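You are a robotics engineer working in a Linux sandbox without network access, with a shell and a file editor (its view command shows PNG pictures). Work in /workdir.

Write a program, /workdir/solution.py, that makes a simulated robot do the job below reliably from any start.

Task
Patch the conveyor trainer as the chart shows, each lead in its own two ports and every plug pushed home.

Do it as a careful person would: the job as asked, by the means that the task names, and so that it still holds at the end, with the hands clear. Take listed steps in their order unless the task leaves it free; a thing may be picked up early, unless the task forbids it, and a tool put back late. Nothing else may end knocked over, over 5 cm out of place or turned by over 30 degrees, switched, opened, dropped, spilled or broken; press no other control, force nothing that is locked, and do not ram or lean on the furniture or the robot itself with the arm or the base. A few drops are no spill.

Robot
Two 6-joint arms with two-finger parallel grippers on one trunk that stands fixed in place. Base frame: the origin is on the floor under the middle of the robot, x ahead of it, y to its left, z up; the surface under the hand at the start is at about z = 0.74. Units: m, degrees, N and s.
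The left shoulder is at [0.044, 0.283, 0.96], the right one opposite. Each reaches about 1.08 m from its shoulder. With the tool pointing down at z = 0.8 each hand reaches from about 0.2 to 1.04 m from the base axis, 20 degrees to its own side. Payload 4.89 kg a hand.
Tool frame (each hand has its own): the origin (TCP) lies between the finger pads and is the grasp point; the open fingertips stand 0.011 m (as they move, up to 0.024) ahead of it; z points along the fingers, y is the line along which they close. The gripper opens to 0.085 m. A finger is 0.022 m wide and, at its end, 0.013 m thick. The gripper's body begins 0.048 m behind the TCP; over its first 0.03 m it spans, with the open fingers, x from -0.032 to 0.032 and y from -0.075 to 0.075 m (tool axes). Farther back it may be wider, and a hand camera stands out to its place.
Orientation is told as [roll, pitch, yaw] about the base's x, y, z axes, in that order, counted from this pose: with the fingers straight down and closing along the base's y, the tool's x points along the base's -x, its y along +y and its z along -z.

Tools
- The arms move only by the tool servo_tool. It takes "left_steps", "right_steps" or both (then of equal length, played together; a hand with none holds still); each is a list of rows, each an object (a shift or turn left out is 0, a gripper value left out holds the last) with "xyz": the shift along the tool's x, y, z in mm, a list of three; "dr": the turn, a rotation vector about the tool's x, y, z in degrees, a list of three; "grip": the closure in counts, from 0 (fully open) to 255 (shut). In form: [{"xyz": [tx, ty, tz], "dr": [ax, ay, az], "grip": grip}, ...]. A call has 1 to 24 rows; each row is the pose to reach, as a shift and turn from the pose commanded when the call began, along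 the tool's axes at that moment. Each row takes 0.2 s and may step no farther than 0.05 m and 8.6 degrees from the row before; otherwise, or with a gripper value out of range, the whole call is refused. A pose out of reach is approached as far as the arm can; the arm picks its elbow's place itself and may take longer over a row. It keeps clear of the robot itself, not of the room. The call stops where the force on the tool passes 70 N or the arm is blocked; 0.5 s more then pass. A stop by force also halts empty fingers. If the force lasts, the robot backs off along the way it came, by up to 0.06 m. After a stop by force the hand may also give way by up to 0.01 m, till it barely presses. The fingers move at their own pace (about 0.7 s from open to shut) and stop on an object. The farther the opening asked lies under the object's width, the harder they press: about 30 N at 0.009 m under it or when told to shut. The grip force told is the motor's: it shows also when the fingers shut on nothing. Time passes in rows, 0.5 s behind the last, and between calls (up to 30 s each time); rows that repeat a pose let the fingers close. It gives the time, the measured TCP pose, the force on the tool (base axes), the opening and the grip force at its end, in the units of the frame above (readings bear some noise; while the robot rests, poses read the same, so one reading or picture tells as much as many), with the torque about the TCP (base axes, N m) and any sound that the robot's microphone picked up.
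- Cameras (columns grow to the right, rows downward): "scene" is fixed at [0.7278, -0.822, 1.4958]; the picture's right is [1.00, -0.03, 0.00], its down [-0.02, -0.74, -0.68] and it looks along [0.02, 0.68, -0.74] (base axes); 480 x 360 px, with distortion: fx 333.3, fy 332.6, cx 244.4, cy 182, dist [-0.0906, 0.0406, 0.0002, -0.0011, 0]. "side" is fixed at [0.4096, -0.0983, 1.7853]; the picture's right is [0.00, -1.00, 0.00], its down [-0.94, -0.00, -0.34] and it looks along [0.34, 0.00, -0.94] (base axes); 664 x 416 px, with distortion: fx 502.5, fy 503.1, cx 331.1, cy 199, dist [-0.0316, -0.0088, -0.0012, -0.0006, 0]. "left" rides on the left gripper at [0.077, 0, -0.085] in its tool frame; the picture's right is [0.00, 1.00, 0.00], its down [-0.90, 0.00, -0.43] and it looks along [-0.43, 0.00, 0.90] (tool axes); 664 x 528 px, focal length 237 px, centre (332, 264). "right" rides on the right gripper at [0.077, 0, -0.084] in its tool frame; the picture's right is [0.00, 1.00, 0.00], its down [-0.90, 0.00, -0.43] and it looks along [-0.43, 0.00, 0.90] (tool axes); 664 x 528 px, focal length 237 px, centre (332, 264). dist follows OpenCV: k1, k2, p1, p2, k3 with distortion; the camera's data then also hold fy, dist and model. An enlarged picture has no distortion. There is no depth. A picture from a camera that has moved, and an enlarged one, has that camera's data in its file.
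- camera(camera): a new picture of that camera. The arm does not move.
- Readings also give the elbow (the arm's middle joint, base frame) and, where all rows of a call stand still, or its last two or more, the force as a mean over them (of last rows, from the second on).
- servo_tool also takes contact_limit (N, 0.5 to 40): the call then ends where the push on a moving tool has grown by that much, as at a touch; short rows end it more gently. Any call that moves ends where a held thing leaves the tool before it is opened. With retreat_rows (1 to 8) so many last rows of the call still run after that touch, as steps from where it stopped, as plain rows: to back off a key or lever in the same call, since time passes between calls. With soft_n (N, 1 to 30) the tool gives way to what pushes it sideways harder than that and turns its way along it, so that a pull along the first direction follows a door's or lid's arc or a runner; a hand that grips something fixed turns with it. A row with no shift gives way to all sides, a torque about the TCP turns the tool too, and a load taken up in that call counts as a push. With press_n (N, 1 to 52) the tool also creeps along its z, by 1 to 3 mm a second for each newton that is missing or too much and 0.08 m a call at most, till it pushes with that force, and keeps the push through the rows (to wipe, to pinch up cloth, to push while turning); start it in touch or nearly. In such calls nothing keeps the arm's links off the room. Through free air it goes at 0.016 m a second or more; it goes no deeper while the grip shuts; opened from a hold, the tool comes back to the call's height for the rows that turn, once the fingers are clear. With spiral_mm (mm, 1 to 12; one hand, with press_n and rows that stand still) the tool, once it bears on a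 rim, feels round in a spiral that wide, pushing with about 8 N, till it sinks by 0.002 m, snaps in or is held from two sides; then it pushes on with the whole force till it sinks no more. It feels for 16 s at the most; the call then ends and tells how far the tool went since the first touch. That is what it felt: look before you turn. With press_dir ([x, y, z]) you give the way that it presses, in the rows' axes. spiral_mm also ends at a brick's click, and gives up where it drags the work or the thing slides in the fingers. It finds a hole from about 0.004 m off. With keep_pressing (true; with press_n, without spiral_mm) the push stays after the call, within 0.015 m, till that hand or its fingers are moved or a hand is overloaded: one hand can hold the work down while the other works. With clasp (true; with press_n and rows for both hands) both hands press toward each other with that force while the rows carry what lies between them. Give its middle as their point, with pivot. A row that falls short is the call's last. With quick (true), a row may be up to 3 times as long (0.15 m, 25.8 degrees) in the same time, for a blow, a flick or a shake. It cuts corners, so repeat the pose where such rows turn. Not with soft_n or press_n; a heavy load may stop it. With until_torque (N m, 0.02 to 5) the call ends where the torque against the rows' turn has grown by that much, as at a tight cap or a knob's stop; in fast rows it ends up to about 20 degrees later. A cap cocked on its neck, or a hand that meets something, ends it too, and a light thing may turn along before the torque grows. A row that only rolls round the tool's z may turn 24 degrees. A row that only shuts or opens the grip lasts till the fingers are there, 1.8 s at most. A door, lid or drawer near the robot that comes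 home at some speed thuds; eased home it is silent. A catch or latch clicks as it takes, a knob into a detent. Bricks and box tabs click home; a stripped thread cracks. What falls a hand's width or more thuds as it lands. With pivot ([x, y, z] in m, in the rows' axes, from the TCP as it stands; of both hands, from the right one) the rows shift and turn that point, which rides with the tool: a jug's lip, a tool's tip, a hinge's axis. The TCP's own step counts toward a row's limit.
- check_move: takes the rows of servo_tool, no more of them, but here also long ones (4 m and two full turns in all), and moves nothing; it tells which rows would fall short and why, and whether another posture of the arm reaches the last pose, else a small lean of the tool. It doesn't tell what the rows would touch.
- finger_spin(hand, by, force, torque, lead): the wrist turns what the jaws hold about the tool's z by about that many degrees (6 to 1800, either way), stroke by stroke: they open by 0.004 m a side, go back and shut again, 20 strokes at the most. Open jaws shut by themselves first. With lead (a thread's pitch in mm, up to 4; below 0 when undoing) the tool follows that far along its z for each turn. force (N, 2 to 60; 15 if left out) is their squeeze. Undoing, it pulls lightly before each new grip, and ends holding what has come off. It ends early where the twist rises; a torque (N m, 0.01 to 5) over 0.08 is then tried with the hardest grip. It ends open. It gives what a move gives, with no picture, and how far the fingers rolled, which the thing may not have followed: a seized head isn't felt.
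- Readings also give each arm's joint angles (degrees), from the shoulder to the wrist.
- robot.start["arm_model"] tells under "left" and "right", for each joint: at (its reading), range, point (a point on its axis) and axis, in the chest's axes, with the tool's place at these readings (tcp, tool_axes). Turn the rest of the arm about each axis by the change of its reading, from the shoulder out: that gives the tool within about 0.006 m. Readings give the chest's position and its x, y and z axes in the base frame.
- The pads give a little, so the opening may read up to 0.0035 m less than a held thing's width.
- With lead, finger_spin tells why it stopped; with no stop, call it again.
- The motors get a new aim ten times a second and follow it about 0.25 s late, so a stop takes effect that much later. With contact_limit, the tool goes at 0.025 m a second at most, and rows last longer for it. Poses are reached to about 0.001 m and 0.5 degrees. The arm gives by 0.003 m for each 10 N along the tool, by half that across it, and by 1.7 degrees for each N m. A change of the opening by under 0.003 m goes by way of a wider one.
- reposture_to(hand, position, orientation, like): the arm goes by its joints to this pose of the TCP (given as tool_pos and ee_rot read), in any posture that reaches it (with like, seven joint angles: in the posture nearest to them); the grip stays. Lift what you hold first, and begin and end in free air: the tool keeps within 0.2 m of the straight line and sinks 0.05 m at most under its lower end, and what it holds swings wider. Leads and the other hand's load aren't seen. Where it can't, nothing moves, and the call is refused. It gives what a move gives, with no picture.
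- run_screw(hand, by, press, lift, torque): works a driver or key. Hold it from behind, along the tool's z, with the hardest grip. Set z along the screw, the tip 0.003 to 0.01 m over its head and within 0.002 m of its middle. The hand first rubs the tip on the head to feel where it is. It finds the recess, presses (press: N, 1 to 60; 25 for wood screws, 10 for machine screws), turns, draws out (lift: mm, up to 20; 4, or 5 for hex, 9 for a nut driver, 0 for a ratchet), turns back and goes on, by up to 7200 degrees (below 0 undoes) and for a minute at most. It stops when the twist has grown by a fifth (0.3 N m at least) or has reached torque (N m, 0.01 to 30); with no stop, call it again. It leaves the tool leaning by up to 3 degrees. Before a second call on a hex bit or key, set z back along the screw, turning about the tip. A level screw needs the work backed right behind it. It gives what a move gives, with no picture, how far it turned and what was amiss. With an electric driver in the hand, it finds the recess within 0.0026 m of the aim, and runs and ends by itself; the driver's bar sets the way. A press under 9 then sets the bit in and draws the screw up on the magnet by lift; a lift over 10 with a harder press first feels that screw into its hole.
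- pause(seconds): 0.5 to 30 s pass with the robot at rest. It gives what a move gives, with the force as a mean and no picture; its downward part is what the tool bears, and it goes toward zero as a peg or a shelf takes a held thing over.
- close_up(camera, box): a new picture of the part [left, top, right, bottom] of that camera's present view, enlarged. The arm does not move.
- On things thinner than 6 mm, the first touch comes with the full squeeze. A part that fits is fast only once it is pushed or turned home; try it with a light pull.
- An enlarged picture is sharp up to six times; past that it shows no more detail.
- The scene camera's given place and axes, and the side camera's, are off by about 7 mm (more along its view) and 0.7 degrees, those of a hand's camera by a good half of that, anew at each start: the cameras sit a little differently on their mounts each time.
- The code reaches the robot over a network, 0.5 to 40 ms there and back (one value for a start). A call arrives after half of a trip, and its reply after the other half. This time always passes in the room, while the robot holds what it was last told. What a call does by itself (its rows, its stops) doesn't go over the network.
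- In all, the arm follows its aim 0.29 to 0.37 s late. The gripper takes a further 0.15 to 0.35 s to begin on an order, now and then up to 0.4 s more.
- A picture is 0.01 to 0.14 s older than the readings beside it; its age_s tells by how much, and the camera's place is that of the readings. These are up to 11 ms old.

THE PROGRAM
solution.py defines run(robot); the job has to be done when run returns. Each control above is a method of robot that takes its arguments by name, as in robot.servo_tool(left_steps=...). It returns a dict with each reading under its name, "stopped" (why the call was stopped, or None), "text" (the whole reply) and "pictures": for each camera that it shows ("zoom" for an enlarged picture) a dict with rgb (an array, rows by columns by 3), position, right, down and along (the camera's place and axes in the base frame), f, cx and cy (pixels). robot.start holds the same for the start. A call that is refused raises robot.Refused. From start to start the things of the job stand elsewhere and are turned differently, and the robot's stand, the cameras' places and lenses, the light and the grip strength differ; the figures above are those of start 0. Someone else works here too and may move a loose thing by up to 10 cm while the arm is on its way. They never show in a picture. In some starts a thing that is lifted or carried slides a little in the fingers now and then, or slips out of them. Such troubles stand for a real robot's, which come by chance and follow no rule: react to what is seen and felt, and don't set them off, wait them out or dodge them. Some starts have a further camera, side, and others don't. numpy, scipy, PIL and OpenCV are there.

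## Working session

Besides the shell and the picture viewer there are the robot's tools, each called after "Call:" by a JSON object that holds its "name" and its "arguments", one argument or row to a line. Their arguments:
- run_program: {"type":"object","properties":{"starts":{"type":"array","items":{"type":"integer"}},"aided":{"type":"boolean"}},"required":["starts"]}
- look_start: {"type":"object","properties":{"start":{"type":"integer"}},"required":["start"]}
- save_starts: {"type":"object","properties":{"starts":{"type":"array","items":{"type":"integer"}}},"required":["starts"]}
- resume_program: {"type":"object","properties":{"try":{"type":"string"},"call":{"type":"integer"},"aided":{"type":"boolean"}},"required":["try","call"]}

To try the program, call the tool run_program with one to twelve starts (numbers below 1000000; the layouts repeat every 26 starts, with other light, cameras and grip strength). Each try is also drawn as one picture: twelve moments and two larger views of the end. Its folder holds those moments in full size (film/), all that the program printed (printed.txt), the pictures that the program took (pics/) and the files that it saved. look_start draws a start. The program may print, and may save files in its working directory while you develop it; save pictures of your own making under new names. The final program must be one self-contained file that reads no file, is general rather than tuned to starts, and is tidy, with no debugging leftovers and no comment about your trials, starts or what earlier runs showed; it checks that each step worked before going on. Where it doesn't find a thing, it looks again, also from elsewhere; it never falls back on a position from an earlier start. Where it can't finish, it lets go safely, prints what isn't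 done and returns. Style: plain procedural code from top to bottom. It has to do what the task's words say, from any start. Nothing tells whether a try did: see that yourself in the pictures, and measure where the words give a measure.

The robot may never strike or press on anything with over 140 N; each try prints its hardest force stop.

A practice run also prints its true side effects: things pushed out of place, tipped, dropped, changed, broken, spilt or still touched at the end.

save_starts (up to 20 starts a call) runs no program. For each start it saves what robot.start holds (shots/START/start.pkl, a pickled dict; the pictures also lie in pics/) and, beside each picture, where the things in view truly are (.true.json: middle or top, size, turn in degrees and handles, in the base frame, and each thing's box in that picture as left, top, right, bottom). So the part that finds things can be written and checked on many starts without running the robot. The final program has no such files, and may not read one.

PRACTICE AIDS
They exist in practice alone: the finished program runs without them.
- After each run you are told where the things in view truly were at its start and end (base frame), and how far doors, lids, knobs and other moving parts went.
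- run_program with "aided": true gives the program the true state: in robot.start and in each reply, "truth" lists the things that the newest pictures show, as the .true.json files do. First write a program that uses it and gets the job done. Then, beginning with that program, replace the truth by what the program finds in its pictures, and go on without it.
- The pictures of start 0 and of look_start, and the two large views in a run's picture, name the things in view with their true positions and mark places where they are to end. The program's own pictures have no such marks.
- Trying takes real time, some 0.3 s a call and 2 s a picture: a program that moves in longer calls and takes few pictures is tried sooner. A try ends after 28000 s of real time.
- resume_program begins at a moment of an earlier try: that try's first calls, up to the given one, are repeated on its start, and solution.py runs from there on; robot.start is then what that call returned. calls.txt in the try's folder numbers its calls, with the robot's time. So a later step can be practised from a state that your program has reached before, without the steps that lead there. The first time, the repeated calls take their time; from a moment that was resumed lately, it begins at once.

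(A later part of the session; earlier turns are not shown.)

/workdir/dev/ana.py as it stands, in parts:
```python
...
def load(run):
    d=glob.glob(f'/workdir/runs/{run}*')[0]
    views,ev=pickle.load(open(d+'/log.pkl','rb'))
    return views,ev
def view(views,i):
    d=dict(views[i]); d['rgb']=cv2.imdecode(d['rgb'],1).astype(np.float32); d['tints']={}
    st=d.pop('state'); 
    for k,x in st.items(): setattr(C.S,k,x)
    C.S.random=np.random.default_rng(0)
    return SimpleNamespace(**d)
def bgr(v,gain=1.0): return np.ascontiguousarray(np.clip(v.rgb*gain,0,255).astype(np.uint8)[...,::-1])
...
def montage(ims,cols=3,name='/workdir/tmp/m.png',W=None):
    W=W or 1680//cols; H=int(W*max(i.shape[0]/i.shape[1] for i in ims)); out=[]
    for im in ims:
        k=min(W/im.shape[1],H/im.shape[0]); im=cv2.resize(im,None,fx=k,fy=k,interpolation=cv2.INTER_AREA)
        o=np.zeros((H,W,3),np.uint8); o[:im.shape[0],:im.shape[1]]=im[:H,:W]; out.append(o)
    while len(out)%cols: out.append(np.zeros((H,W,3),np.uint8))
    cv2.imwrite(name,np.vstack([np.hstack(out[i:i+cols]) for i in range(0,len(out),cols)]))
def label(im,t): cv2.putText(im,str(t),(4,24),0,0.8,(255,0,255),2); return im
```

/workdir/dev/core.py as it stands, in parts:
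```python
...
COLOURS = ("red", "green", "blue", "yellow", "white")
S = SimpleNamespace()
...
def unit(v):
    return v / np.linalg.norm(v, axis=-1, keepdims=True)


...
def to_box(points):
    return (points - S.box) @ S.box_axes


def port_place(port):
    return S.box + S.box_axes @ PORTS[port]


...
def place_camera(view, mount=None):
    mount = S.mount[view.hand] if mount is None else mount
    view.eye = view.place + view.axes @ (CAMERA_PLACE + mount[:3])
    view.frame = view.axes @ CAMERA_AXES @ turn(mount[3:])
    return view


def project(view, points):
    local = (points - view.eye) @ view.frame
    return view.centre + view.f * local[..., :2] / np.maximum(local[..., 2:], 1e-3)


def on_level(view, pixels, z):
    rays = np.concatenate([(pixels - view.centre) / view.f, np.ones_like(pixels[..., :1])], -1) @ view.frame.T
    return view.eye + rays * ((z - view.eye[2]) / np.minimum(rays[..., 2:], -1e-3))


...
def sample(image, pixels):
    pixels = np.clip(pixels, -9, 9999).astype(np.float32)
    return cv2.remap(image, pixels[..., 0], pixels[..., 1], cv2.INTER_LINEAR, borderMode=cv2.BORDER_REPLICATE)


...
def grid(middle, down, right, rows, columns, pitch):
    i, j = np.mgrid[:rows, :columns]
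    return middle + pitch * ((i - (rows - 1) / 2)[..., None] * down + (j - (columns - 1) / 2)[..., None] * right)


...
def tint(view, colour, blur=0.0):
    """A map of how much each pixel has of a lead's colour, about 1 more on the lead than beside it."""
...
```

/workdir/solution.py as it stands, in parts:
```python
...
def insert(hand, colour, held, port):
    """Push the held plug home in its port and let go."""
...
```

```bash
cd /workdir && sed -n 800,1200p dev/core.py; cat dev/hooks.py; cat dev/ana.py; cat dev/build.sh; cat dev/m.py
```

```text
        spot = port_place(port) + 0.19 * heading(b)
        spot[2] = S.table + 0.004
        return 6 * covered(S.survey, grid(spot, heading(0), heading(90), 20, 20, 0.003), colour).mean() + abs(b - bearing) / 80

    return port_place(port) + 0.205 * heading(min(np.arange(bearing - 15, bearing + 16, 5), key=cost))


def resting_place(hand, colour, held, port):
    """Where to lay the held plug so that it lies free and can be taken for the port: its tip and azimuth."""
    tied = [p for p in S.chart[colour] if p in S.seated]
    if tied:
        spots = [(port_place(tied[0]) + heading(b) * (0.21 if tied[0] >= 5 else 0.17), b) for b in range(150, 211, 10)]
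    else:
        spots = [(S.box + S.box_axes @ [x, y, 0], b) for b in (90, 270)
                 for x in (-0.13, -0.155, -0.18, -0.205) for y in np.arange(-0.45, 0.46, 0.075)]
    taker, options = best_hand(port)[2], []
    for tip, azimuth in spots:
        tip[2] = S.table + RADIUS
        ahead = heading(azimuth)
        pose = holding_pose(held, tip, azimuth, min(90, grasp_angle(held) + 52))
        ends = [SimpleNamespace(face=tip - PIN * ahead, axis=ahead)]
        if not tied:
            ends.append(SimpleNamespace(face=tip - (CABLE + 2 * (BODY + SLEEVE)) * ahead, axis=-ahead))
        room = max(slack(taker, grasp_pose(end, 40, azimuth_of(end.axis))) for end in ends)
        if min(slack(hand, pose), slack(hand, shifted(pose, 0.1 * UP))) > 0.004 and clearance(pose)[0] > 0.002:
            strip = grid((ends[0].face + ends[-1].face) / 2 - 0.01 * ahead, ahead, np.cross(UP, ahead),
                         16 if tied else 90, 16, 0.004)
            options.append((10 * covered(S.survey, strip, colour).mean() + 10 * max(0.06 - room, 0)
                            + abs(to_box(tip)[0] + 0.165) + 0.2 * abs(strip[..., 1].mean())
                            + S.random.uniform(0, 0.02), tip, azimuth))
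    if not options:
        raise Setback(f"there is no place to lay the {colour} plug")
    return min(options, key=lambda option: option[0])[1:]


# ---------------------------------------------------------------- handling

def pick(colour, plan):
    """Take a plug. Returns its pose in tool axes and whether the pads have all of its width."""
    hand, plug = plan.hand, plan.plug
    park(OTHER[hand])
    pose = grasp_pose(plug, plan.angle, plan.azimuth)
    away = unit(UP + unit(np.cross(attitude(*pose[1:])[:, 1], plug.axis)))
    fly(hand, shifted(pose, 0.11 * away), NARROW)
    travel(hand, shifted(pose, 0.035 * away), step=0.02)
    near = fit_view(look(hand, middle(plug), 0.09), colour, plug, 0.003, 0.08, (0.003, 0.0015, 0.0007))
    if plug.fits:
        plug = triangulate(plug.fits + [near], [0.001] * len(plug.fits) + [0.0002])
        if plug.score < 0.4:
            raise Setback(f"the {colour} plug is no longer where it was")
        pose = grasp_pose(plug, plan.angle, unwrapped(azimuth_of(plug.axis), plan.azimuth))
    S.failures.append(middle(plug))
    travel(hand, shifted(pose, 0.017 * away), step=0.01)
    move(hand, pose, step=0.005, contact_limit=3)
    short = (where(hand)[0] - pose[0]) @ away
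    if short > 0.0065:
        raise Setback(f"the fingers met something {1000 * short:.0f} mm short of the {colour} plug")
    if short > 0.0028:
        move(hand, shifted(where(hand), 0.001 * away))
    held = in_tool(plug, *tool(hand))
    width = set_grip(hand, SHUT)
    if not 0.0095 < width < 0.0138:
        raise Setback(f"the fingers closed to {1000 * width:.1f} mm on the {colour} plug")
    S.held = SimpleNamespace(hand=hand, colour=colour, plug=held)
    travel(hand, shifted(where(hand), 0.035 * UP), step=0.01)
    return held, short <= 0.0028 and width > 0.0108


def hang_over(hand, held, spot, azimuth):
    """Lift a loose lead clear of the table and lower it till its free plug stands on that spot."""
    place, turned, _ = where(hand)
    hang = np.array([*(spot + 0.07 * heading(azimuth))[:2], S.table + 0.26])
    risen = np.array([*(place - 0.1 * heading(turned))[:2], hang[2] + 0.03])
    front = np.array([min(hang[0], risen[0]), risen[1], hang[2]])
    travel(hand, holding_pose(held, risen, turned, 60), holding_pose(held, front, (turned + azimuth) / 2, 35),
           holding_pose(held, hang, azimuth, 20), step=0.025)
    spy()
    travel(hand, holding_pose(held, hang - 0.07 * UP, azimuth, 20), step=0.012)
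    spy()


def lay_down(hand, colour, held, port):
    """Lay the held plug flat on a free part of the table and let go."""
    tip, azimuth = resting_place(hand, colour, held, port)
    tilt = min(90, grasp_angle(held) + 52)
    if any(p in S.seated for p in S.chart[colour]):
        travel(hand, holding_pose(held, tip - 0.05 * heading(azimuth) + 0.075 * UP, azimuth, tilt / 2), step=0.02)
    else:
        hang_over(hand, held, tip - (CABLE + 0.05) * heading(azimuth), azimuth)
    travel(hand, holding_pose(held, tip + 0.025 * UP, azimuth, tilt), step=0.02)
    move(hand, holding_pose(held, tip - 0.001 * UP, azimuth, tilt), step=0.005, contact_limit=2)
    let_go(hand)
    spy()


def let_go(hand):
    """Open the fingers a little and draw them back along their own line."""
    set_grip(hand, AJAR)
    S.held = None
    pose = where(hand)
    back = shifted(pose, -0.05 * attitude(*pose[1:])[:, 2] if pose[2] > 0 else 0.04 * UP)
    move(hand, back, shifted(back, 0.05 * heading(pose[1]) * (pose[2] > 0) + 0.1 * UP), step=0.02)


def carry(hand, colour, held, port):
    """Bring the held plug upright to its port, low, so that its cable stays stretched out behind it."""
    azimuth = plan_insertion(hand, held, port)[1]
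    target = port_place(port)
    if azimuth is None:
        raise Setback("the port can't be reached with this grasp")
    if not any(p in S.seated for p in S.chart[colour]):
        blocked = port - 5 in S.seated
        bearing = azimuth + 60 * SIDE[hand] if blocked else np.clip(azimuth + 75 * SIDE[hand], 165, 195)
        hang_over(hand, held, landing_place(colour, port, bearing), azimuth)
        entry = target + 0.07 * heading(azimuth + 30 * SIDE[hand]) + 0.05 * UP
    else:
        entry = target + 0.07 * heading(azimuth) + 0.035 * UP
    travel(hand, holding_pose(held, entry, azimuth), step=0.015)
    spy()
    travel(hand, holding_pose(held, target + 0.02 * heading(azimuth) + 0.02 * UP, azimuth), step=0.012)


def side_view(hand, target, again):
    """A low view of the fingers of that hand from the other hand's camera."""
    other, sideways = OTHER[hand], where(hand)[1] + 90 * SIDE[hand]
    poses = [viewing_pose(target, sideways - SIDE[hand] * swing, lean, distance, 0)
             for swing in (20, 35, 5, 48) for lean, distance in ((52, 0.3), (48, 0.38))]
    poses = [pose for pose in poses if is_free(other, pose)]
    if not poses:
        return None
    pose = poses[2 * again % len(poses)]
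    if np.linalg.norm(pose[0] - where(other)[0]) > 0.015:
        fly(other, pose)
    return look(other, target, 0.12)


def aim(hand, colour, held, port, again):
    """Hold the plug just over its port and see how it sits in the fingers.

    Returns its pose in tool axes, the hand's azimuth, and how far the port lies from where the readings put it.
    """
    for attempt in range(again, again + 4):
        azimuth = plan_insertion(hand, held, port)[1]
        if azimuth is None:
            raise Setback(f"the {colour} plug has turned too far in the fingers")
        travel(hand, holding_pose(held, port_place(port) + 0.013 * UP, azimuth), step=0.008)
        side = side_view(hand, port_place(port) + (0.013 + PIN) * UP, attempt)
        own = look(hand, port_place(port) + (0.008 + PIN) * UP, 0.11)
        shift = align(own, port)
        if side is None:
            break
        align(side, port)
        place, axes = tool(hand)
        seen = fit_held(side, colour, place + shift, axes, held)
        note(own, side, colour, held, seen, shift)
        if seen.score > 0.09:
            settled = abs(grasp_angle(seen) - grasp_angle(held)) < 7 and np.linalg.norm(seen.face - held.face) < 0.007
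            held = S.held.plug = seen
            if settled:
                break
    return held, azimuth, -shift


def note(*a):
    pass


def spy():
    pass


def press(hand, force, **options):
    """Push straight down. Returns whether the plug was heard to snap home."""
    down = (tool(hand)[1].T @ -UP).tolist()
    return "snap" in servo(hand, [{"xyz": [0, 0, 0]}] * 4, press_n=force, press_dir=down, **options)["text"]


def pin_depth(hand, held, mouth):
    place, axes = tool(hand)
    return mouth[2] - (place + axes @ (held.face + PIN * held.axis))[2]


def insert(hand, colour, held, port):
    """Push the held plug home in its port and let go."""
    for again in range(4):
        held, azimuth, shift = aim(hand, colour, held, port, again)
        mouth = port_place(port) + shift
        travel(hand, holding_pose(held, mouth + 0.009 * UP, azimuth), holding_pose(held, mouth + 0.002 * UP, azimuth),
               step=0.004)
        home = press(hand, 16, spiral_mm=4)
        if not home and pin_depth(hand, held, mouth) > 0.005:
            home = press(hand, 24) or pin_depth(hand, held, mouth) > PIN - 0.001
        pin_depth(hand, held, mouth)
        if home:
            S.seated[port] = colour
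            let_go(hand)
            return
        lifted = shifted(where(hand), 0.03 * UP)
        travel(hand, lifted, shifted(lifted, 0.025 * heading(azimuth)), step=0.008)
    raise Setback(f"the {colour} plug did not go in")


def take_standing(colour, port, height):
    """Take a plug that stands in a port and draw it out."""
    _, azimuth, hand = best_hand(port)
    if azimuth is None:
        raise Setback(f"the {colour} plug can't be reached in its port")
    plug = standing(port, height)
    plug.fits = []
    held, _ = pick(colour, SimpleNamespace(hand=hand, plug=plug, angle=40, azimuth=azimuth))
    del S.seated[port]
    return hand, held


def patch_end(colour, again):
    """Bring one more plug of a lead into its port, or at least into a better place."""
    port = max(p for p in S.chart[colour] if p not in S.seated)
    plan = choose_grasp(colour, port, again)
    if plan is None:
        raise Setback(f"no loose {colour} plug can be taken")
    held, firm = pick(colour, plan)
    if plan.direct and firm:
        carry(plan.hand, colour, held, port)
        insert(plan.hand, colour, held, port)
    else:
        lay_down(plan.hand, colour, held, port)


def clear_hands():
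    """Lay down what a hand still holds, and lift both hands out of the work."""
    if S.held and S.reading[S.held.hand + "_gripper_width"] > 0.008:
        try:
            lay_down(S.held.hand, S.held.colour, S.held.plug, max(S.chart[S.held.colour]))
        except Setback:
            move(S.held.hand, shifted(where(S.held.hand), -0.3 * UP), step=0.01, contact_limit=3)
    S.held = None
    for hand in HANDS:
        if where(hand)[0][2] < S.table + 0.12:
            let_go(hand)
        park(hand)


def inspect():
    """Look at every plug that should stand in a port. Returns how far each stands proud; None where none is seen."""
    heights = dict.fromkeys(S.seated)
    for hand, azimuth, lean in (("left", 160, 42), ("right", 200, 42), ("left", 125, 35), ("right", 235, 35)):
        doubtful = [port for port, height in heights.items() if height is None or height > 0.0015]
        if doubtful:
            park(OTHER[hand])
            fly(hand, viewing_pose(S.box, azimuth, lean, 0.34, 10))
        for port in doubtful:
            height = standing_height(look(hand, port_place(port) + 0.015 * UP, 0.1), S.seated[port], port)
            if height is not None:
                heights[port] = height if heights[port] is None else min(height, heights[port])
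    return heights


def run(robot):
    S.robot, S.reading, S.random = robot, robot.start, np.random.default_rng(0)
    S.table, S.box, S.held, S.seated, S.failures = 0.74, None, None, {}, []
    S.azimuth = dict.fromkeys(HANDS, 180.0)
    S.mount = {hand: np.zeros(6) for hand in HANDS}
    S.balance = {hand: np.ones(3, np.float32) for hand in HANDS}
    S.lens = {hand: dict(f=p["f"], centre=np.array([p["cx"], p["cy"]]), size=np.array(p["rgb"].shape[1::-1]))
              for hand, p in robot.start["pictures"].items() if hand in HANDS}
    S.chart = {"white": (4, 8), "green": (3, 7), "red": (2, 9), "yellow": (0, 6), "blue": (1, 5)}
    find_trainer()
    for colour in S.chart:
        again = 0
        for _ in range(6):
            if all(port in S.seated for port in S.chart[colour]):
                break
            try:
                patch_end(colour, again)
            except Setback as why:
                print("setback:", why)
                again += 1
                clear_hands()
    print(inspect())
    clear_hands()


# ================= development hooks
import pickle as _pk, time as _time, os as _os
np.set_printoptions(precision=4, suppress=True, linewidth=220)
_D = SimpleNamespace(views=[], truth=None, n=0, ev=[])
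class _Rob:
    def __init__(s, r): s._r = r; s.start = r.start; s.Refused = r.Refused
    def __getattr__(s, k):
        f = getattr(s._r, k)
        def g(**kw):
            r = f(**kw); _D.n += 1
            if 'truth' in r: _D.truth = r['truth']
            if k in ('servo_tool', 'pause'):
                ex = [l for l in r['text'].split('\n') if not l.startswith(('left_', 'right_', 'chest', 't:', 'left joints', 'right joints'))]
                ex = [e.replace('the force on the tool changed by as much as was asked', 'TOUCH').replace('it sank and bears again, or is held from two sides', 'SANK').split('; the commanded')[0].replace(' tool went since the first touch', ' went') for e in ex]
                if ex: print(f'   [{_D.n} t={r["t"]}]', [e[:150] for e in ex])
            return r
        return g
def _fmt(p): return f"c={(p.face - 0.0115 * p.axis).round(3)} az={azimuth_of(p.axis):.0f} tilt={np.degrees(np.arccos(np.clip(-p.axis[2],-1,1))):.1f} s={getattr(p, 'score', 0):.2f}"
def _true(colour, p):
    T = [t for t in (_D.truth or []) if t['name'] == colour + ' plug']
    if not T: return ''
    c = p.face - 0.0115 * p.axis; t = min(T, key=lambda t: np.linalg.norm(c - t['centre']))
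    return f" | err {(1000 * (c - t['centre'])).round(1)} tilt {t['tilt']}"
def _wrap(name, after=None, before=None):
    if name not in globals(): return
    f = globals()[name]
    def g(*a, **k):
        if before: before(*a, **k)
        r = f(*a, **k)
        if after: after(r, *a, **k)
        return r
    globals()[name] = g
def _look(v, *a, **k):
    v.n = _D.n; v.truth = _D.truth; v.idx = len(_D.views)
    d = dict(vars(v)); d['rgb'] = cv2.imencode('.png', v.rgb.astype(np.uint8))[1]; d['tints'] = {}
    d['state'] = {k: (dict(x) if isinstance(x, dict) else list(x) if isinstance(x, list) else x) for k, x in vars(S).items() if k not in ('robot', 'reading', 'random', 'survey', 'held')}
    _D.views.append(d)
_wrap('look', _look)
_wrap('adjust', lambda r, v: print('adjust', round(r, 3), [len(x.ports) for x in v], S.box, round(azimuth_of(S.box_axes[:, 0]), 2), {h: (1000 * m).round(1) for h, m in S.mount.items()}))
_wrap('survey', lambda r, c, a: [print(f'  spot v{p.view.idx}', c, _fmt(p), _true(c, p)) for p in r[:5] if _VERB])
def _meas(r, h, c, p):
    fits = getattr(r, 'fits', [r]); _D.ev.append(('measure', [f.view.idx for f in fits], c, p.face, p.axis))
    print(f'  measure v{fits[0].view.idx}', h, c, _fmt(r), [round(float(f.score), 2) for f in fits], _true(c, r))
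_wrap('measure_plug', _meas)
def note(own, side, c, g, r, shift):
    h = own.hand; p, R = tool(h); w = SimpleNamespace(face=p + shift + R @ r.face, axis=R @ r.axis, score=r.score)
    _D.ev.append(('held', own.idx, c, g.face, g.axis, side.idx, h))
    print(f'  held v{side.idx}', c, f's={r.score:.2f} ports {own.port_match:.2f} {side.port_match:.2f}', _true(c, w), f'| d {(1000 * (r.face - g.face)).round(1)} ang {grasp_angle(g):.1f}->{grasp_angle(r):.1f} shift {(1000 * shift).round(1)} az {where(h)[1]:.0f}')
_wrap('pick', lambda r, c, p: print('  picked firm', r[1], 'w', S.reading[p.hand + '_gripper_width']),
      lambda c, p: print(f'  pick v{len(_D.views)} call {_D.n}', p.hand, 'angle', p.angle, 'az', round(p.azimuth), 'cost', round(getattr(p, 'cost', -1), 2), 'direct', getattr(p, 'direct', None), 'crowd', round(float(crowding([f.view for f in p.plug.fits], c, p.plug)), 2) if p.plug.fits else None))
_wrap('pin_depth', lambda r, *a: print('  depth', round(1000 * r, 1)))
_wrap('lay_down', None, lambda *a: print('  LAY DOWN call', _D.n))
_wrap('landing_place', lambda r, c, p, b: print('  landing', r[:2].round(3), 'bearing', b, round(azimuth_of(r - port_place(p)))))
_wrap('standing_height', lambda r, v, c, p: (_D.ev.append(('stand', v.idx, c, p)), print(f'  stand v{v.idx}', c, p, r if r is None else round(1000 * r, 1), 'match', round(v.match, 2), round(v.port_match, 2))))
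_wrap('patch_end', None, lambda c, *a: print('==', c, 'call', _D.n, 't', S.reading['t']))
_VERB = False
_SPY = False
def spy():
    if _SPY: S.robot.close_up(camera='side', box=[150, 20, 520, 300])
_run = run
def run(robot):
    t0 = _time.time()
    try: _run(_Rob(robot))
    finally:
        _pk.dump((_D.views, _D.ev), open('log.pkl', 'wb')); print('seated', len(S.seated), 'real', round(_time.time() - t0), 'cpu', round(_time.process_time()))
import sys,glob,pickle,cv2,numpy as np
sys.path.insert(0,'/workdir/dev')
import core as C
from types import SimpleNamespace
np.set_printoptions(precision=4, suppress=True, linewidth=220)
def load(run):
    d=glob.glob(f'/workdir/runs/{run}*')[0]
    views,ev=pickle.load(open(d+'/log.pkl','rb'))
    return views,ev
def view(views,i):
    d=dict(views[i]); d['rgb']=cv2.imdecode(d['rgb'],1).astype(np.float32); d['tints']={}
    st=d.pop('state'); 
    for k,x in st.items(): setattr(C.S,k,x)
    C.S.random=np.random.default_rng(0)
    return SimpleNamespace(**d)
def bgr(v,gain=1.0): return np.ascontiguousarray(np.clip(v.rgb*gain,0,255).astype(np.uint8)[...,::-1])
def draw(im,v,face,axis,col=(255,0,255),**k):
    p,n=C.outline(v,face[None],axis[None],C.WHOLE_OUTLINE)
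    for q in C.project(v,p[0]): cv2.circle(im,(int(q[0]*16),int(q[1]*16)),32,col,-1,cv2.LINE_AA,4)
def montage(ims,cols=3,name='/workdir/tmp/m.png',W=None):
    W=W or 1680//cols; H=int(W*max(i.shape[0]/i.shape[1] for i in ims)); out=[]
    for im in ims:
        k=min(W/im.shape[1],H/im.shape[0]); im=cv2.resize(im,None,fx=k,fy=k,interpolation=cv2.INTER_AREA)
        o=np.zeros((H,W,3),np.uint8); o[:im.shape[0],:im.shape[1]]=im[:H,:W]; out.append(o)
    while len(out)%cols: out.append(np.zeros((H,W,3),np.uint8))
    cv2.imwrite(name,np.vstack([np.hstack(out[i:i+cols]) for i in range(0,len(out),cols)]))
def label(im,t): cv2.putText(im,str(t),(4,24),0,0.8,(255,0,255),2); return im
cat /workdir/dev/core.py /workdir/dev/hooks.py > /workdir/solution.py; python3 -m py_compile /workdir/solution.py
import sys,cv2,glob,numpy as np,os
# m.py run [filter/indices...] -> tmp/m.png
run=sys.argv[1]; d=glob.glob(f'/workdir/runs/{run}*')[0]
fs=sorted(glob.glob(d+'/pics/*.png'))
fs=[f for f in fs if not os.path.basename(f).startswith('000')]
a=sys.argv[2:]
cols=3;W,H=560,445
if a and a[0].startswith('c'): cols=int(a[0][1:]); W=1680//cols; H=W*528//664; a=a[1:]
if a:
    keep=[]
    for x in a:
        lo,_,hi=x.partition('-'); keep+=list(range(int(lo),int(hi or lo)+1))
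    fs=[f for f in fs if int(os.path.basename(f).split('_')[0]) in keep]
ims=[]
for f in fs:
    im=cv2.imread(f); k=min(W/im.shape[1],H/im.shape[0]); im=cv2.resize(im,None,fx=k,fy=k,interpolation=cv2.INTER_AREA)
    o=np.zeros((H,W,3),np.uint8); o[:im.shape[0],:im.shape[1]]=im[:H,:W]
    cv2.putText(o,os.path.basename(f)[:-4],(4,18),0,0.6,(255,0,255),2); ims.append(o)
while len(ims)%cols: ims.append(np.zeros((H,W,3),np.uint8))
cv2.imwrite('/workdir/tmp/m.png',np.vstack([np.hstack(ims[i:i+cols]) for i in range(0,len(ims),cols)]))
print(len(fs),[os.path.basename(f) for f in fs][:60])
```

```bash
cd /workdir && cat > tmp/c1.py <<'E'
import sys; sys.path.insert(0,'dev')
from ana import *
ims=[]
for s in (26,27,29,31,32,34,35,39,44,47,49,51):
    views,ev=load(f'014_start{s}')
    v=view(views,len(views)-1); ims.append(label(bgr(v)[::-1,::-1].copy(),s))
montage(ims,3)
E
python3 tmp/c1.py; cat runs/014_start26/printed.txt; tail -30 solution.py | head -60; grep -n "def run" -A28 solution.py | head -80
```

```text
adjust 0.04 [10, 8, 10, 10, 10, 10, 10, 9] [ 0.8903 -0.0995  0.7768] 0.02 {'left': array([-6.6, -0.8,  5.8, -3.8, -0.6,  4.7]), 'right': array([-1.1, -2.2, -1. ,  2.1,  2.1, -3. ])}
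right 0.07026250376354493 (array([ 0.9114, -0.0994,  1.1438]), 180, 40) None
[{'name': 'patch chart', 'centre': [1.14, -0.159, 0.873], 'size': [0.42, 0.193, 0.265], 'yaw': -83.0, 'tilt': 0, 'foot_top_z': [0.74, 1.005]}]
seated 0 real 37 cpu 8
_wrap('lay_down', None, lambda *a: print('  LAY DOWN call', _D.n))
_wrap('landing_place', lambda r, c, p, b: print('  landing', r[:2].round(3), 'bearing', b, round(azimuth_of(r - port_place(p)))))
_wrap('standing_height', lambda r, v, c, p: (_D.ev.append(('stand', v.idx, c, p)), print(f'  stand v{v.idx}', c, p, r if r is None else round(1000 * r, 1), 'match', round(v.match, 2), round(v.port_match, 2))))
_wrap('patch_end', None, lambda c, *a: print('==', c, 'call', _D.n, 't', S.reading['t']))
_VERB = False
_SPY = False
def spy():
    if _SPY: S.robot.close_up(camera='side', box=[150, 20, 520, 300])
_run = run
def run(robot):
    t0 = _time.time()
    try: _run(_Rob(robot))
    finally:
        _pk.dump((_D.views, _D.ev), open('log.pkl', 'wb')); print('seated', len(S.seated), 'real', round(_time.time() - t0), 'cpu', round(_time.process_time()))
def _run(robot):
    S.robot, S.reading, S.random = robot, robot.start, np.random.default_rng(0)
    S.table, S.box, S.held, S.seated, S.failures, S.chart = 0.74, None, None, {}, [], {}
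    S.azimuth = dict.fromkeys(HANDS, 180.0)
    S.mount = {hand: np.zeros(6) for hand in HANDS}
    S.balance = {hand: np.ones(3, np.float32) for hand in HANDS}
    S.lens = {hand: dict(f=p["f"], centre=np.array([p["cx"], p["cy"]]), size=np.array(p["rgb"].shape[1::-1]))
              for hand, p in robot.start["pictures"].items() if hand in HANDS}
    find_trainer()
    hand = max(HANDS, key=lambda h: np.linalg.norm(where(h)[0] - rest_pose(h)[0]))
    target = S.box + S.box_axes @ [0.25, 0, 0.09]
    pose = viewing_pose(target, 180, 40, 0.45, 16)
    print(hand, slack(hand, pose), pose, fly(hand, pose))
    look(hand)
    look(hand, target, 0.75)
    print([t for t in _D.truth if 'chart' in t['name']])
1057:def run(robot):
1058-    S.robot, S.reading, S.random = robot, robot.start, np.random.default_rng(0)
1059-    S.table, S.box, S.held, S.seated, S.failures = 0.74, None, None, {}, []
1060-    S.azimuth = dict.fromkeys(HANDS, 180.0)
1061-    S.mount = {hand: np.zeros(6) for hand in HANDS}
1062-    S.balance = {hand: np.ones(3, np.float32) for hand in HANDS}
1063-    S.lens = {hand: dict(f=p["f"], centre=np.array([p["cx"], p["cy"]]), size=np.array(p["rgb"].shape[1::-1]))
1064-              for hand, p in robot.start["pictures"].items() if hand in HANDS}
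1065-    S.chart = {"white": (4, 8), "green": (3, 7), "red": (2, 9), "yellow": (0, 6), "blue": (1, 5)}
1066-    find_trainer()
1067-    for colour in S.chart:
1068-        again = 0
1069-        for _ in range(6):
1070-            if all(port in S.seated for port in S.chart[colour]):
1071-                break
1072-            try:
1073-                patch_end(colour, again)
1074-            except Setback as why:
1075-                print("setback:", why)
1076-                again += 1
1077-                clear_hands()
1078-    print(inspect())
1079-    clear_hands()
1080-
1081-
1082-# ================= development hooks
1083-import pickle as _pk, time as _time, os as _os
1084-np.set_printoptions(precision=4, suppress=True, linewidth=220)
1085-_D = SimpleNamespace(views=[], truth=None, n=0, ev=[])
--
1142:def run(robot):
1143-    t0 = _time.time()
1144-    try: _run(_Rob(robot))
1145-    finally:
1146-        _pk.dump((_D.views, _D.ev), open('log.pkl', 'wb')); print('seated', len(S.seated), 'real', round(_time.time() - t0), 'cpu', round(_time.process_time()))
1147-def _run(robot):
1148-    S.robot, S.reading, S.random = robot, robot.start, np.random.default_rng(0)
1149-    S.table, S.box, S.held, S.seated, S.failures, S.chart = 0.74, None, None, {}, [], {}
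1150-    S.azimuth = dict.fromkeys(HANDS, 180.0)
1151-    S.mount = {hand: np.zeros(6) for hand in HANDS}
1152-    S.balance = {hand: np.ones(3, np.float32) for hand in HANDS}
1153-    S.lens = {hand: dict(f=p["f"], centre=np.array([p["cx"], p["cy"]]), size=np.array(p["rgb"].shape[1::-1]))
1154-              for hand, p in robot.start["pictures"].items() if hand in HANDS}
1155-    find_trainer()
1156-    hand = max(HANDS, key=lambda h: np.linalg.norm(where(h)[0] - rest_pose(h)[0]))
1157-    target = S.box + S.box_axes @ [0.25, 0, 0.09]
1158-    pose = viewing_pose(target, 180, 40, 0.45, 16)
1159-    print(hand, slack(hand, pose), pose, fly(hand, pose))
1160-    look(hand)
1161-    look(hand, target, 0.75)
1162-    print([t for t in _D.truth if 'chart' in t['name']])
```

View /workdir/tmp/m.png

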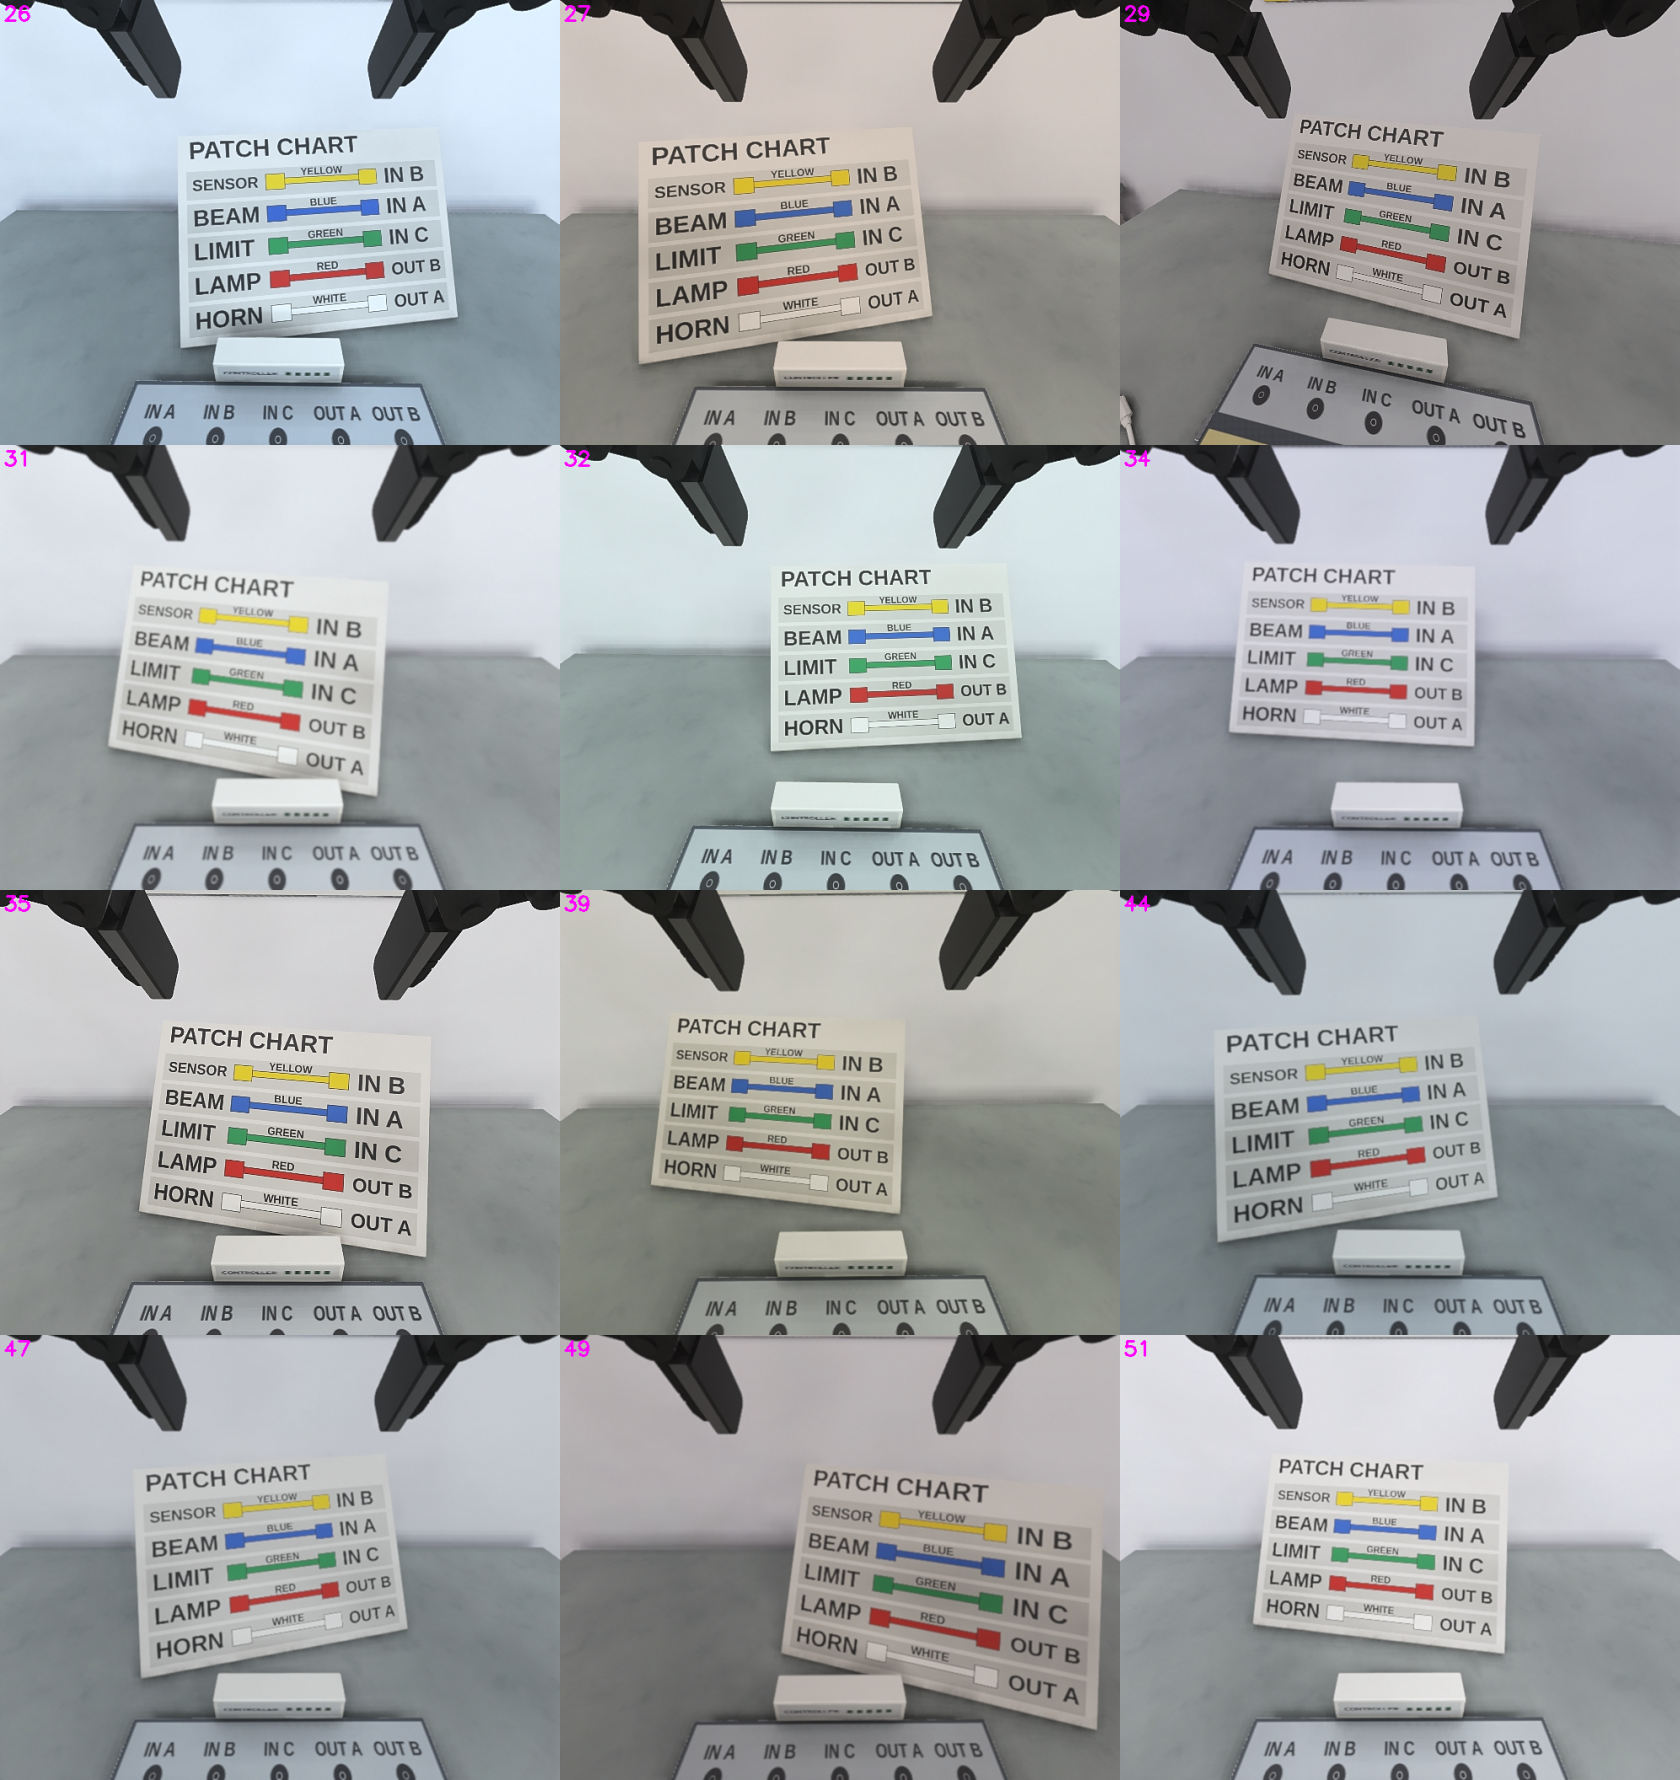

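```bash
cd /workdir && cat > tmp/chart.py <<'E'
import sys; sys.path.insert(0,'dev')
from ana import *
from core import *
from scipy.optimize import linear_sum_assignment
DBG=[]
def word(cell):
    """The dark writing in a cell, cut out and brought to one size, as a vector for comparing."""
    ink = 1 - cell / cv2.morphologyEx(cell, cv2.MORPH_CLOSE, np.ones((21, 21)))
    count, marks, boxes, _ = cv2.connectedComponentsWithStats((ink > max(0.5 * np.percentile(ink, 97), 0.1)).astype(np.uint8))
    inner = (boxes[:, :2].min(1) > 0) & np.all(boxes[:, :2] + boxes[:, 2:4] < cell.shape[::-1], axis=1)
    letters = np.nonzero(inner & (boxes[:, 3] > 0.2 * len(cell)))[0]
    DBG.append(np.clip(cell,0,255).astype(np.uint8))
    if not len(letters):
        return np.zeros(24 * 96)
    x, y, w, h = cv2.boundingRect(np.isin(marks, letters).astype(np.uint8))
    shape = cv2.GaussianBlur(cv2.resize(ink[y:y + h, x:x + w], (96, 24), interpolation=cv2.INTER_AREA), (0, 0), 1.2)
    return unit((shape - shape.mean()).ravel())

def port_labels(views):
    labels=[]
    for port in range(10):
        centre = port_place(port) + S.box_axes[:, 0] * (0.023 if port >= 5 else -0.023)
        points = grid(centre, -S.box_axes[:, 0], -S.box_axes[:, 1], 60, 160, 0.0004)
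        labels.append(word(np.median([sample(v.rgb.mean(2), project(v, points)) for v in views],axis=0)))
    return np.array(labels)

def bar_ends(view, colour):
    """The pixels of the two knobs of the chart's bar of that colour, left one first."""
    count, marks, boxes, centres = cv2.connectedComponentsWithStats((tint(view, colour, 1.0) > 0.4).astype(np.uint8))
    behind = to_box(on_level(view, centres, S.table))[:, 0] > 0.15
    areas = boxes[:, 4] * behind * (boxes[:, 2] > 2.5 * boxes[:, 3])
    areas[0] = 0
    if areas.max() < 100:
        return None
    pixels = np.argwhere(marks == areas.argmax())[:, ::-1].astype(float)
    way = np.linalg.eigh(np.cov(pixels.T))[1][:, 1]
    along = pixels @ way * -np.sign(way[0])
    along = (along - along.min()) / np.ptp(along)
    return np.array([pixels[along < 0.16].mean(0), pixels[along > 0.84].mean(0)])

def decipher(view, labels):
    bars = {colour: bar_ends(view, colour) for colour in COLOURS if colour != "white"}
    if any(ends is None for ends in bars.values()):
        return 0, None
    order = sorted(bars, key=lambda colour: -bars[colour][:, 1].mean())
    readings = []
    for white in range(5):
        rows = order[:white] + ["white"] + order[white:]
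        plain = np.array([(u, rows.index(colour)) for colour in bars for u in (0.0, 1.0)])
        warp = cv2.findHomography(plain, np.vstack(list(bars.values())))[0]
        words = []
        for row in range(5):
            for left, right in ((-0.92, -0.1), (1.1, 1.82)):
                cell = np.stack(np.meshgrid(np.linspace(left, right, 160), row + np.linspace(-0.45, 0.45, 60)), -1)
                words.append(word(sample(view.rgb.mean(2), cv2.perspectiveTransform(cell, warp))))
        likeness = np.array(words) @ labels.T
        ports = linear_sum_assignment(-likeness)[1]
        got=likeness[range(10), ports]
        l2=likeness.copy(); l2[range(10), ports]=-1
        readings.append((got.min(), dict(zip(rows, np.sort(ports.reshape(5, 2)).tolist())), (got-l2.max(1)).min(),got.mean()))
    print([round(r[0],2) for r in readings], end=' ')
    return max(readings, key=lambda reading: reading[0])
ims=[]
for s in (26,27,29,31,32,34,35,39,44,47,49,51):
    views,ev=load(f'014_start{s}')
    v=view(views,len(views)-1)
    vs=[place_camera(view(views,i)) for i in range(1,len(views)-2)]
    v=view(views,len(views)-1)
    vs=[place_camera(x) for x in vs]
    DBG.clear()
    L=port_labels(vs)
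    r=decipher(v,L); print(s,r)
    ims.append(np.vstack([np.hstack(DBG[:10]),np.hstack(DBG[50:60])]))
cv2.imwrite('tmp/m.png',np.vstack(ims))
E
python3 tmp/chart.py
```

```text
[np.float64(0.0), np.float64(0.0), np.float64(0.0), np.float64(0.0), np.float32(0.85)] 26 (np.float32(0.8484372), {'yellow': [0, 6], 'blue': [1, 5], 'green': [3, 7], 'red': [2, 9], 'white': [4, 8]}, np.float32(0.11613411), np.float32(0.9317299))
[np.float64(0.0), np.float64(0.0), np.float64(0.0), np.float64(0.0), np.float32(0.84)] 27 (np.float32(0.8434576), {'yellow': [0, 6], 'blue': [1, 5], 'green': [3, 7], 'red': [2, 9], 'white': [4, 8]}, np.float32(0.09591621), np.float32(0.9210545))
[np.float64(0.0), np.float64(0.0), np.float64(0.0), np.float64(0.0), np.float32(0.9)] 29 (np.float32(0.90263677), {'yellow': [0, 6], 'blue': [1, 5], 'green': [3, 7], 'red': [2, 9], 'white': [4, 8]}, np.float32(0.10531396), np.float32(0.9414093))
[np.float64(0.0), np.float64(0.0), np.float64(0.0), np.float64(0.0), np.float32(0.88)] 31 (np.float32(0.88236594), {'yellow': [0, 6], 'blue': [1, 5], 'green': [3, 7], 'red': [2, 9], 'white': [4, 8]}, np.float32(0.10233611), np.float32(0.95269763))
[np.float64(0.0), np.float64(0.0), np.float64(0.0), np.float64(0.0), np.float32(0.86)] 32 (np.float32(0.8589648), {'yellow': [0, 6], 'blue': [1, 5], 'green': [3, 7], 'red': [2, 9], 'white': [4, 8]}, np.float32(0.11253077), np.float32(0.94064206))
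[np.float64(0.0), np.float64(0.0), np.float64(0.0), np.float64(0.0), np.float32(0.87)] 34 (np.float32(0.8723756), {'yellow': [0, 6], 'blue': [1, 5], 'green': [3, 7], 'red': [2, 9], 'white': [4, 8]}, np.float32(0.1305182), np.float32(0.95846045))
[np.float64(0.0), np.float64(0.0), np.float64(0.0), np.float64(0.0), np.float32(0.84)] 35 (np.float32(0.8390014), {'yellow': [0, 6], 'blue': [1, 5], 'green': [3, 7], 'red': [2, 9], 'white': [4, 8]}, np.float32(0.099294126), np.float32(0.9322814))
[np.float64(0.0), np.float64(0.0), np.float64(0.0), np.float64(0.0), np.float32(0.84)] 39 (np.float32(0.8439756), {'yellow': [0, 6], 'blue': [1, 5], 'green': [3, 7], 'red': [2, 9], 'white': [4, 8]}, np.float32(0.1173563), np.float32(0.9272749))
[np.float64(0.0), np.float64(0.0), np.float64(0.0), np.float64(0.0), np.float32(0.87)] 44 (np.float32(0.8720535), {'yellow': [0, 6], 'blue': [1, 5], 'green': [3, 7], 'red': [2, 9], 'white': [4, 8]}, np.float32(0.12380636), np.float32(0.95738727))
[np.float64(0.0), np.float64(0.0), np.float64(0.0), np.float64(0.0), np.float32(0.9)] 47 (np.float32(0.90418464), {'yellow': [0, 6], 'blue': [1, 5], 'green': [3, 7], 'red': [2, 9], 'white': [4, 8]}, np.float32(0.121374786), np.float32(0.95164764))
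[np.float64(0.0), np.float64(0.0), np.float64(0.0), np.float64(0.0), np.float32(0.93)] 49 (np.float32(0.9347129), {'yellow': [0, 6], 'blue': [1, 5], 'green': [3, 7], 'red': [2, 9], 'white': [4, 8]}, np.float32(0.11565369), np.float32(0.9659683))
[np.float64(0.0), np.float64(0.0), np.float64(0.0), np.float64(0.0), np.float32(0.23)] 51 (np.float32(0.23478772), {'yellow': [0, 6], 'blue': [1, 5], 'green': [3, 7], 'red': [2, 9], 'white': [4, 8]}, np.float32(0.12383963), np.float32(0.87102014))
```

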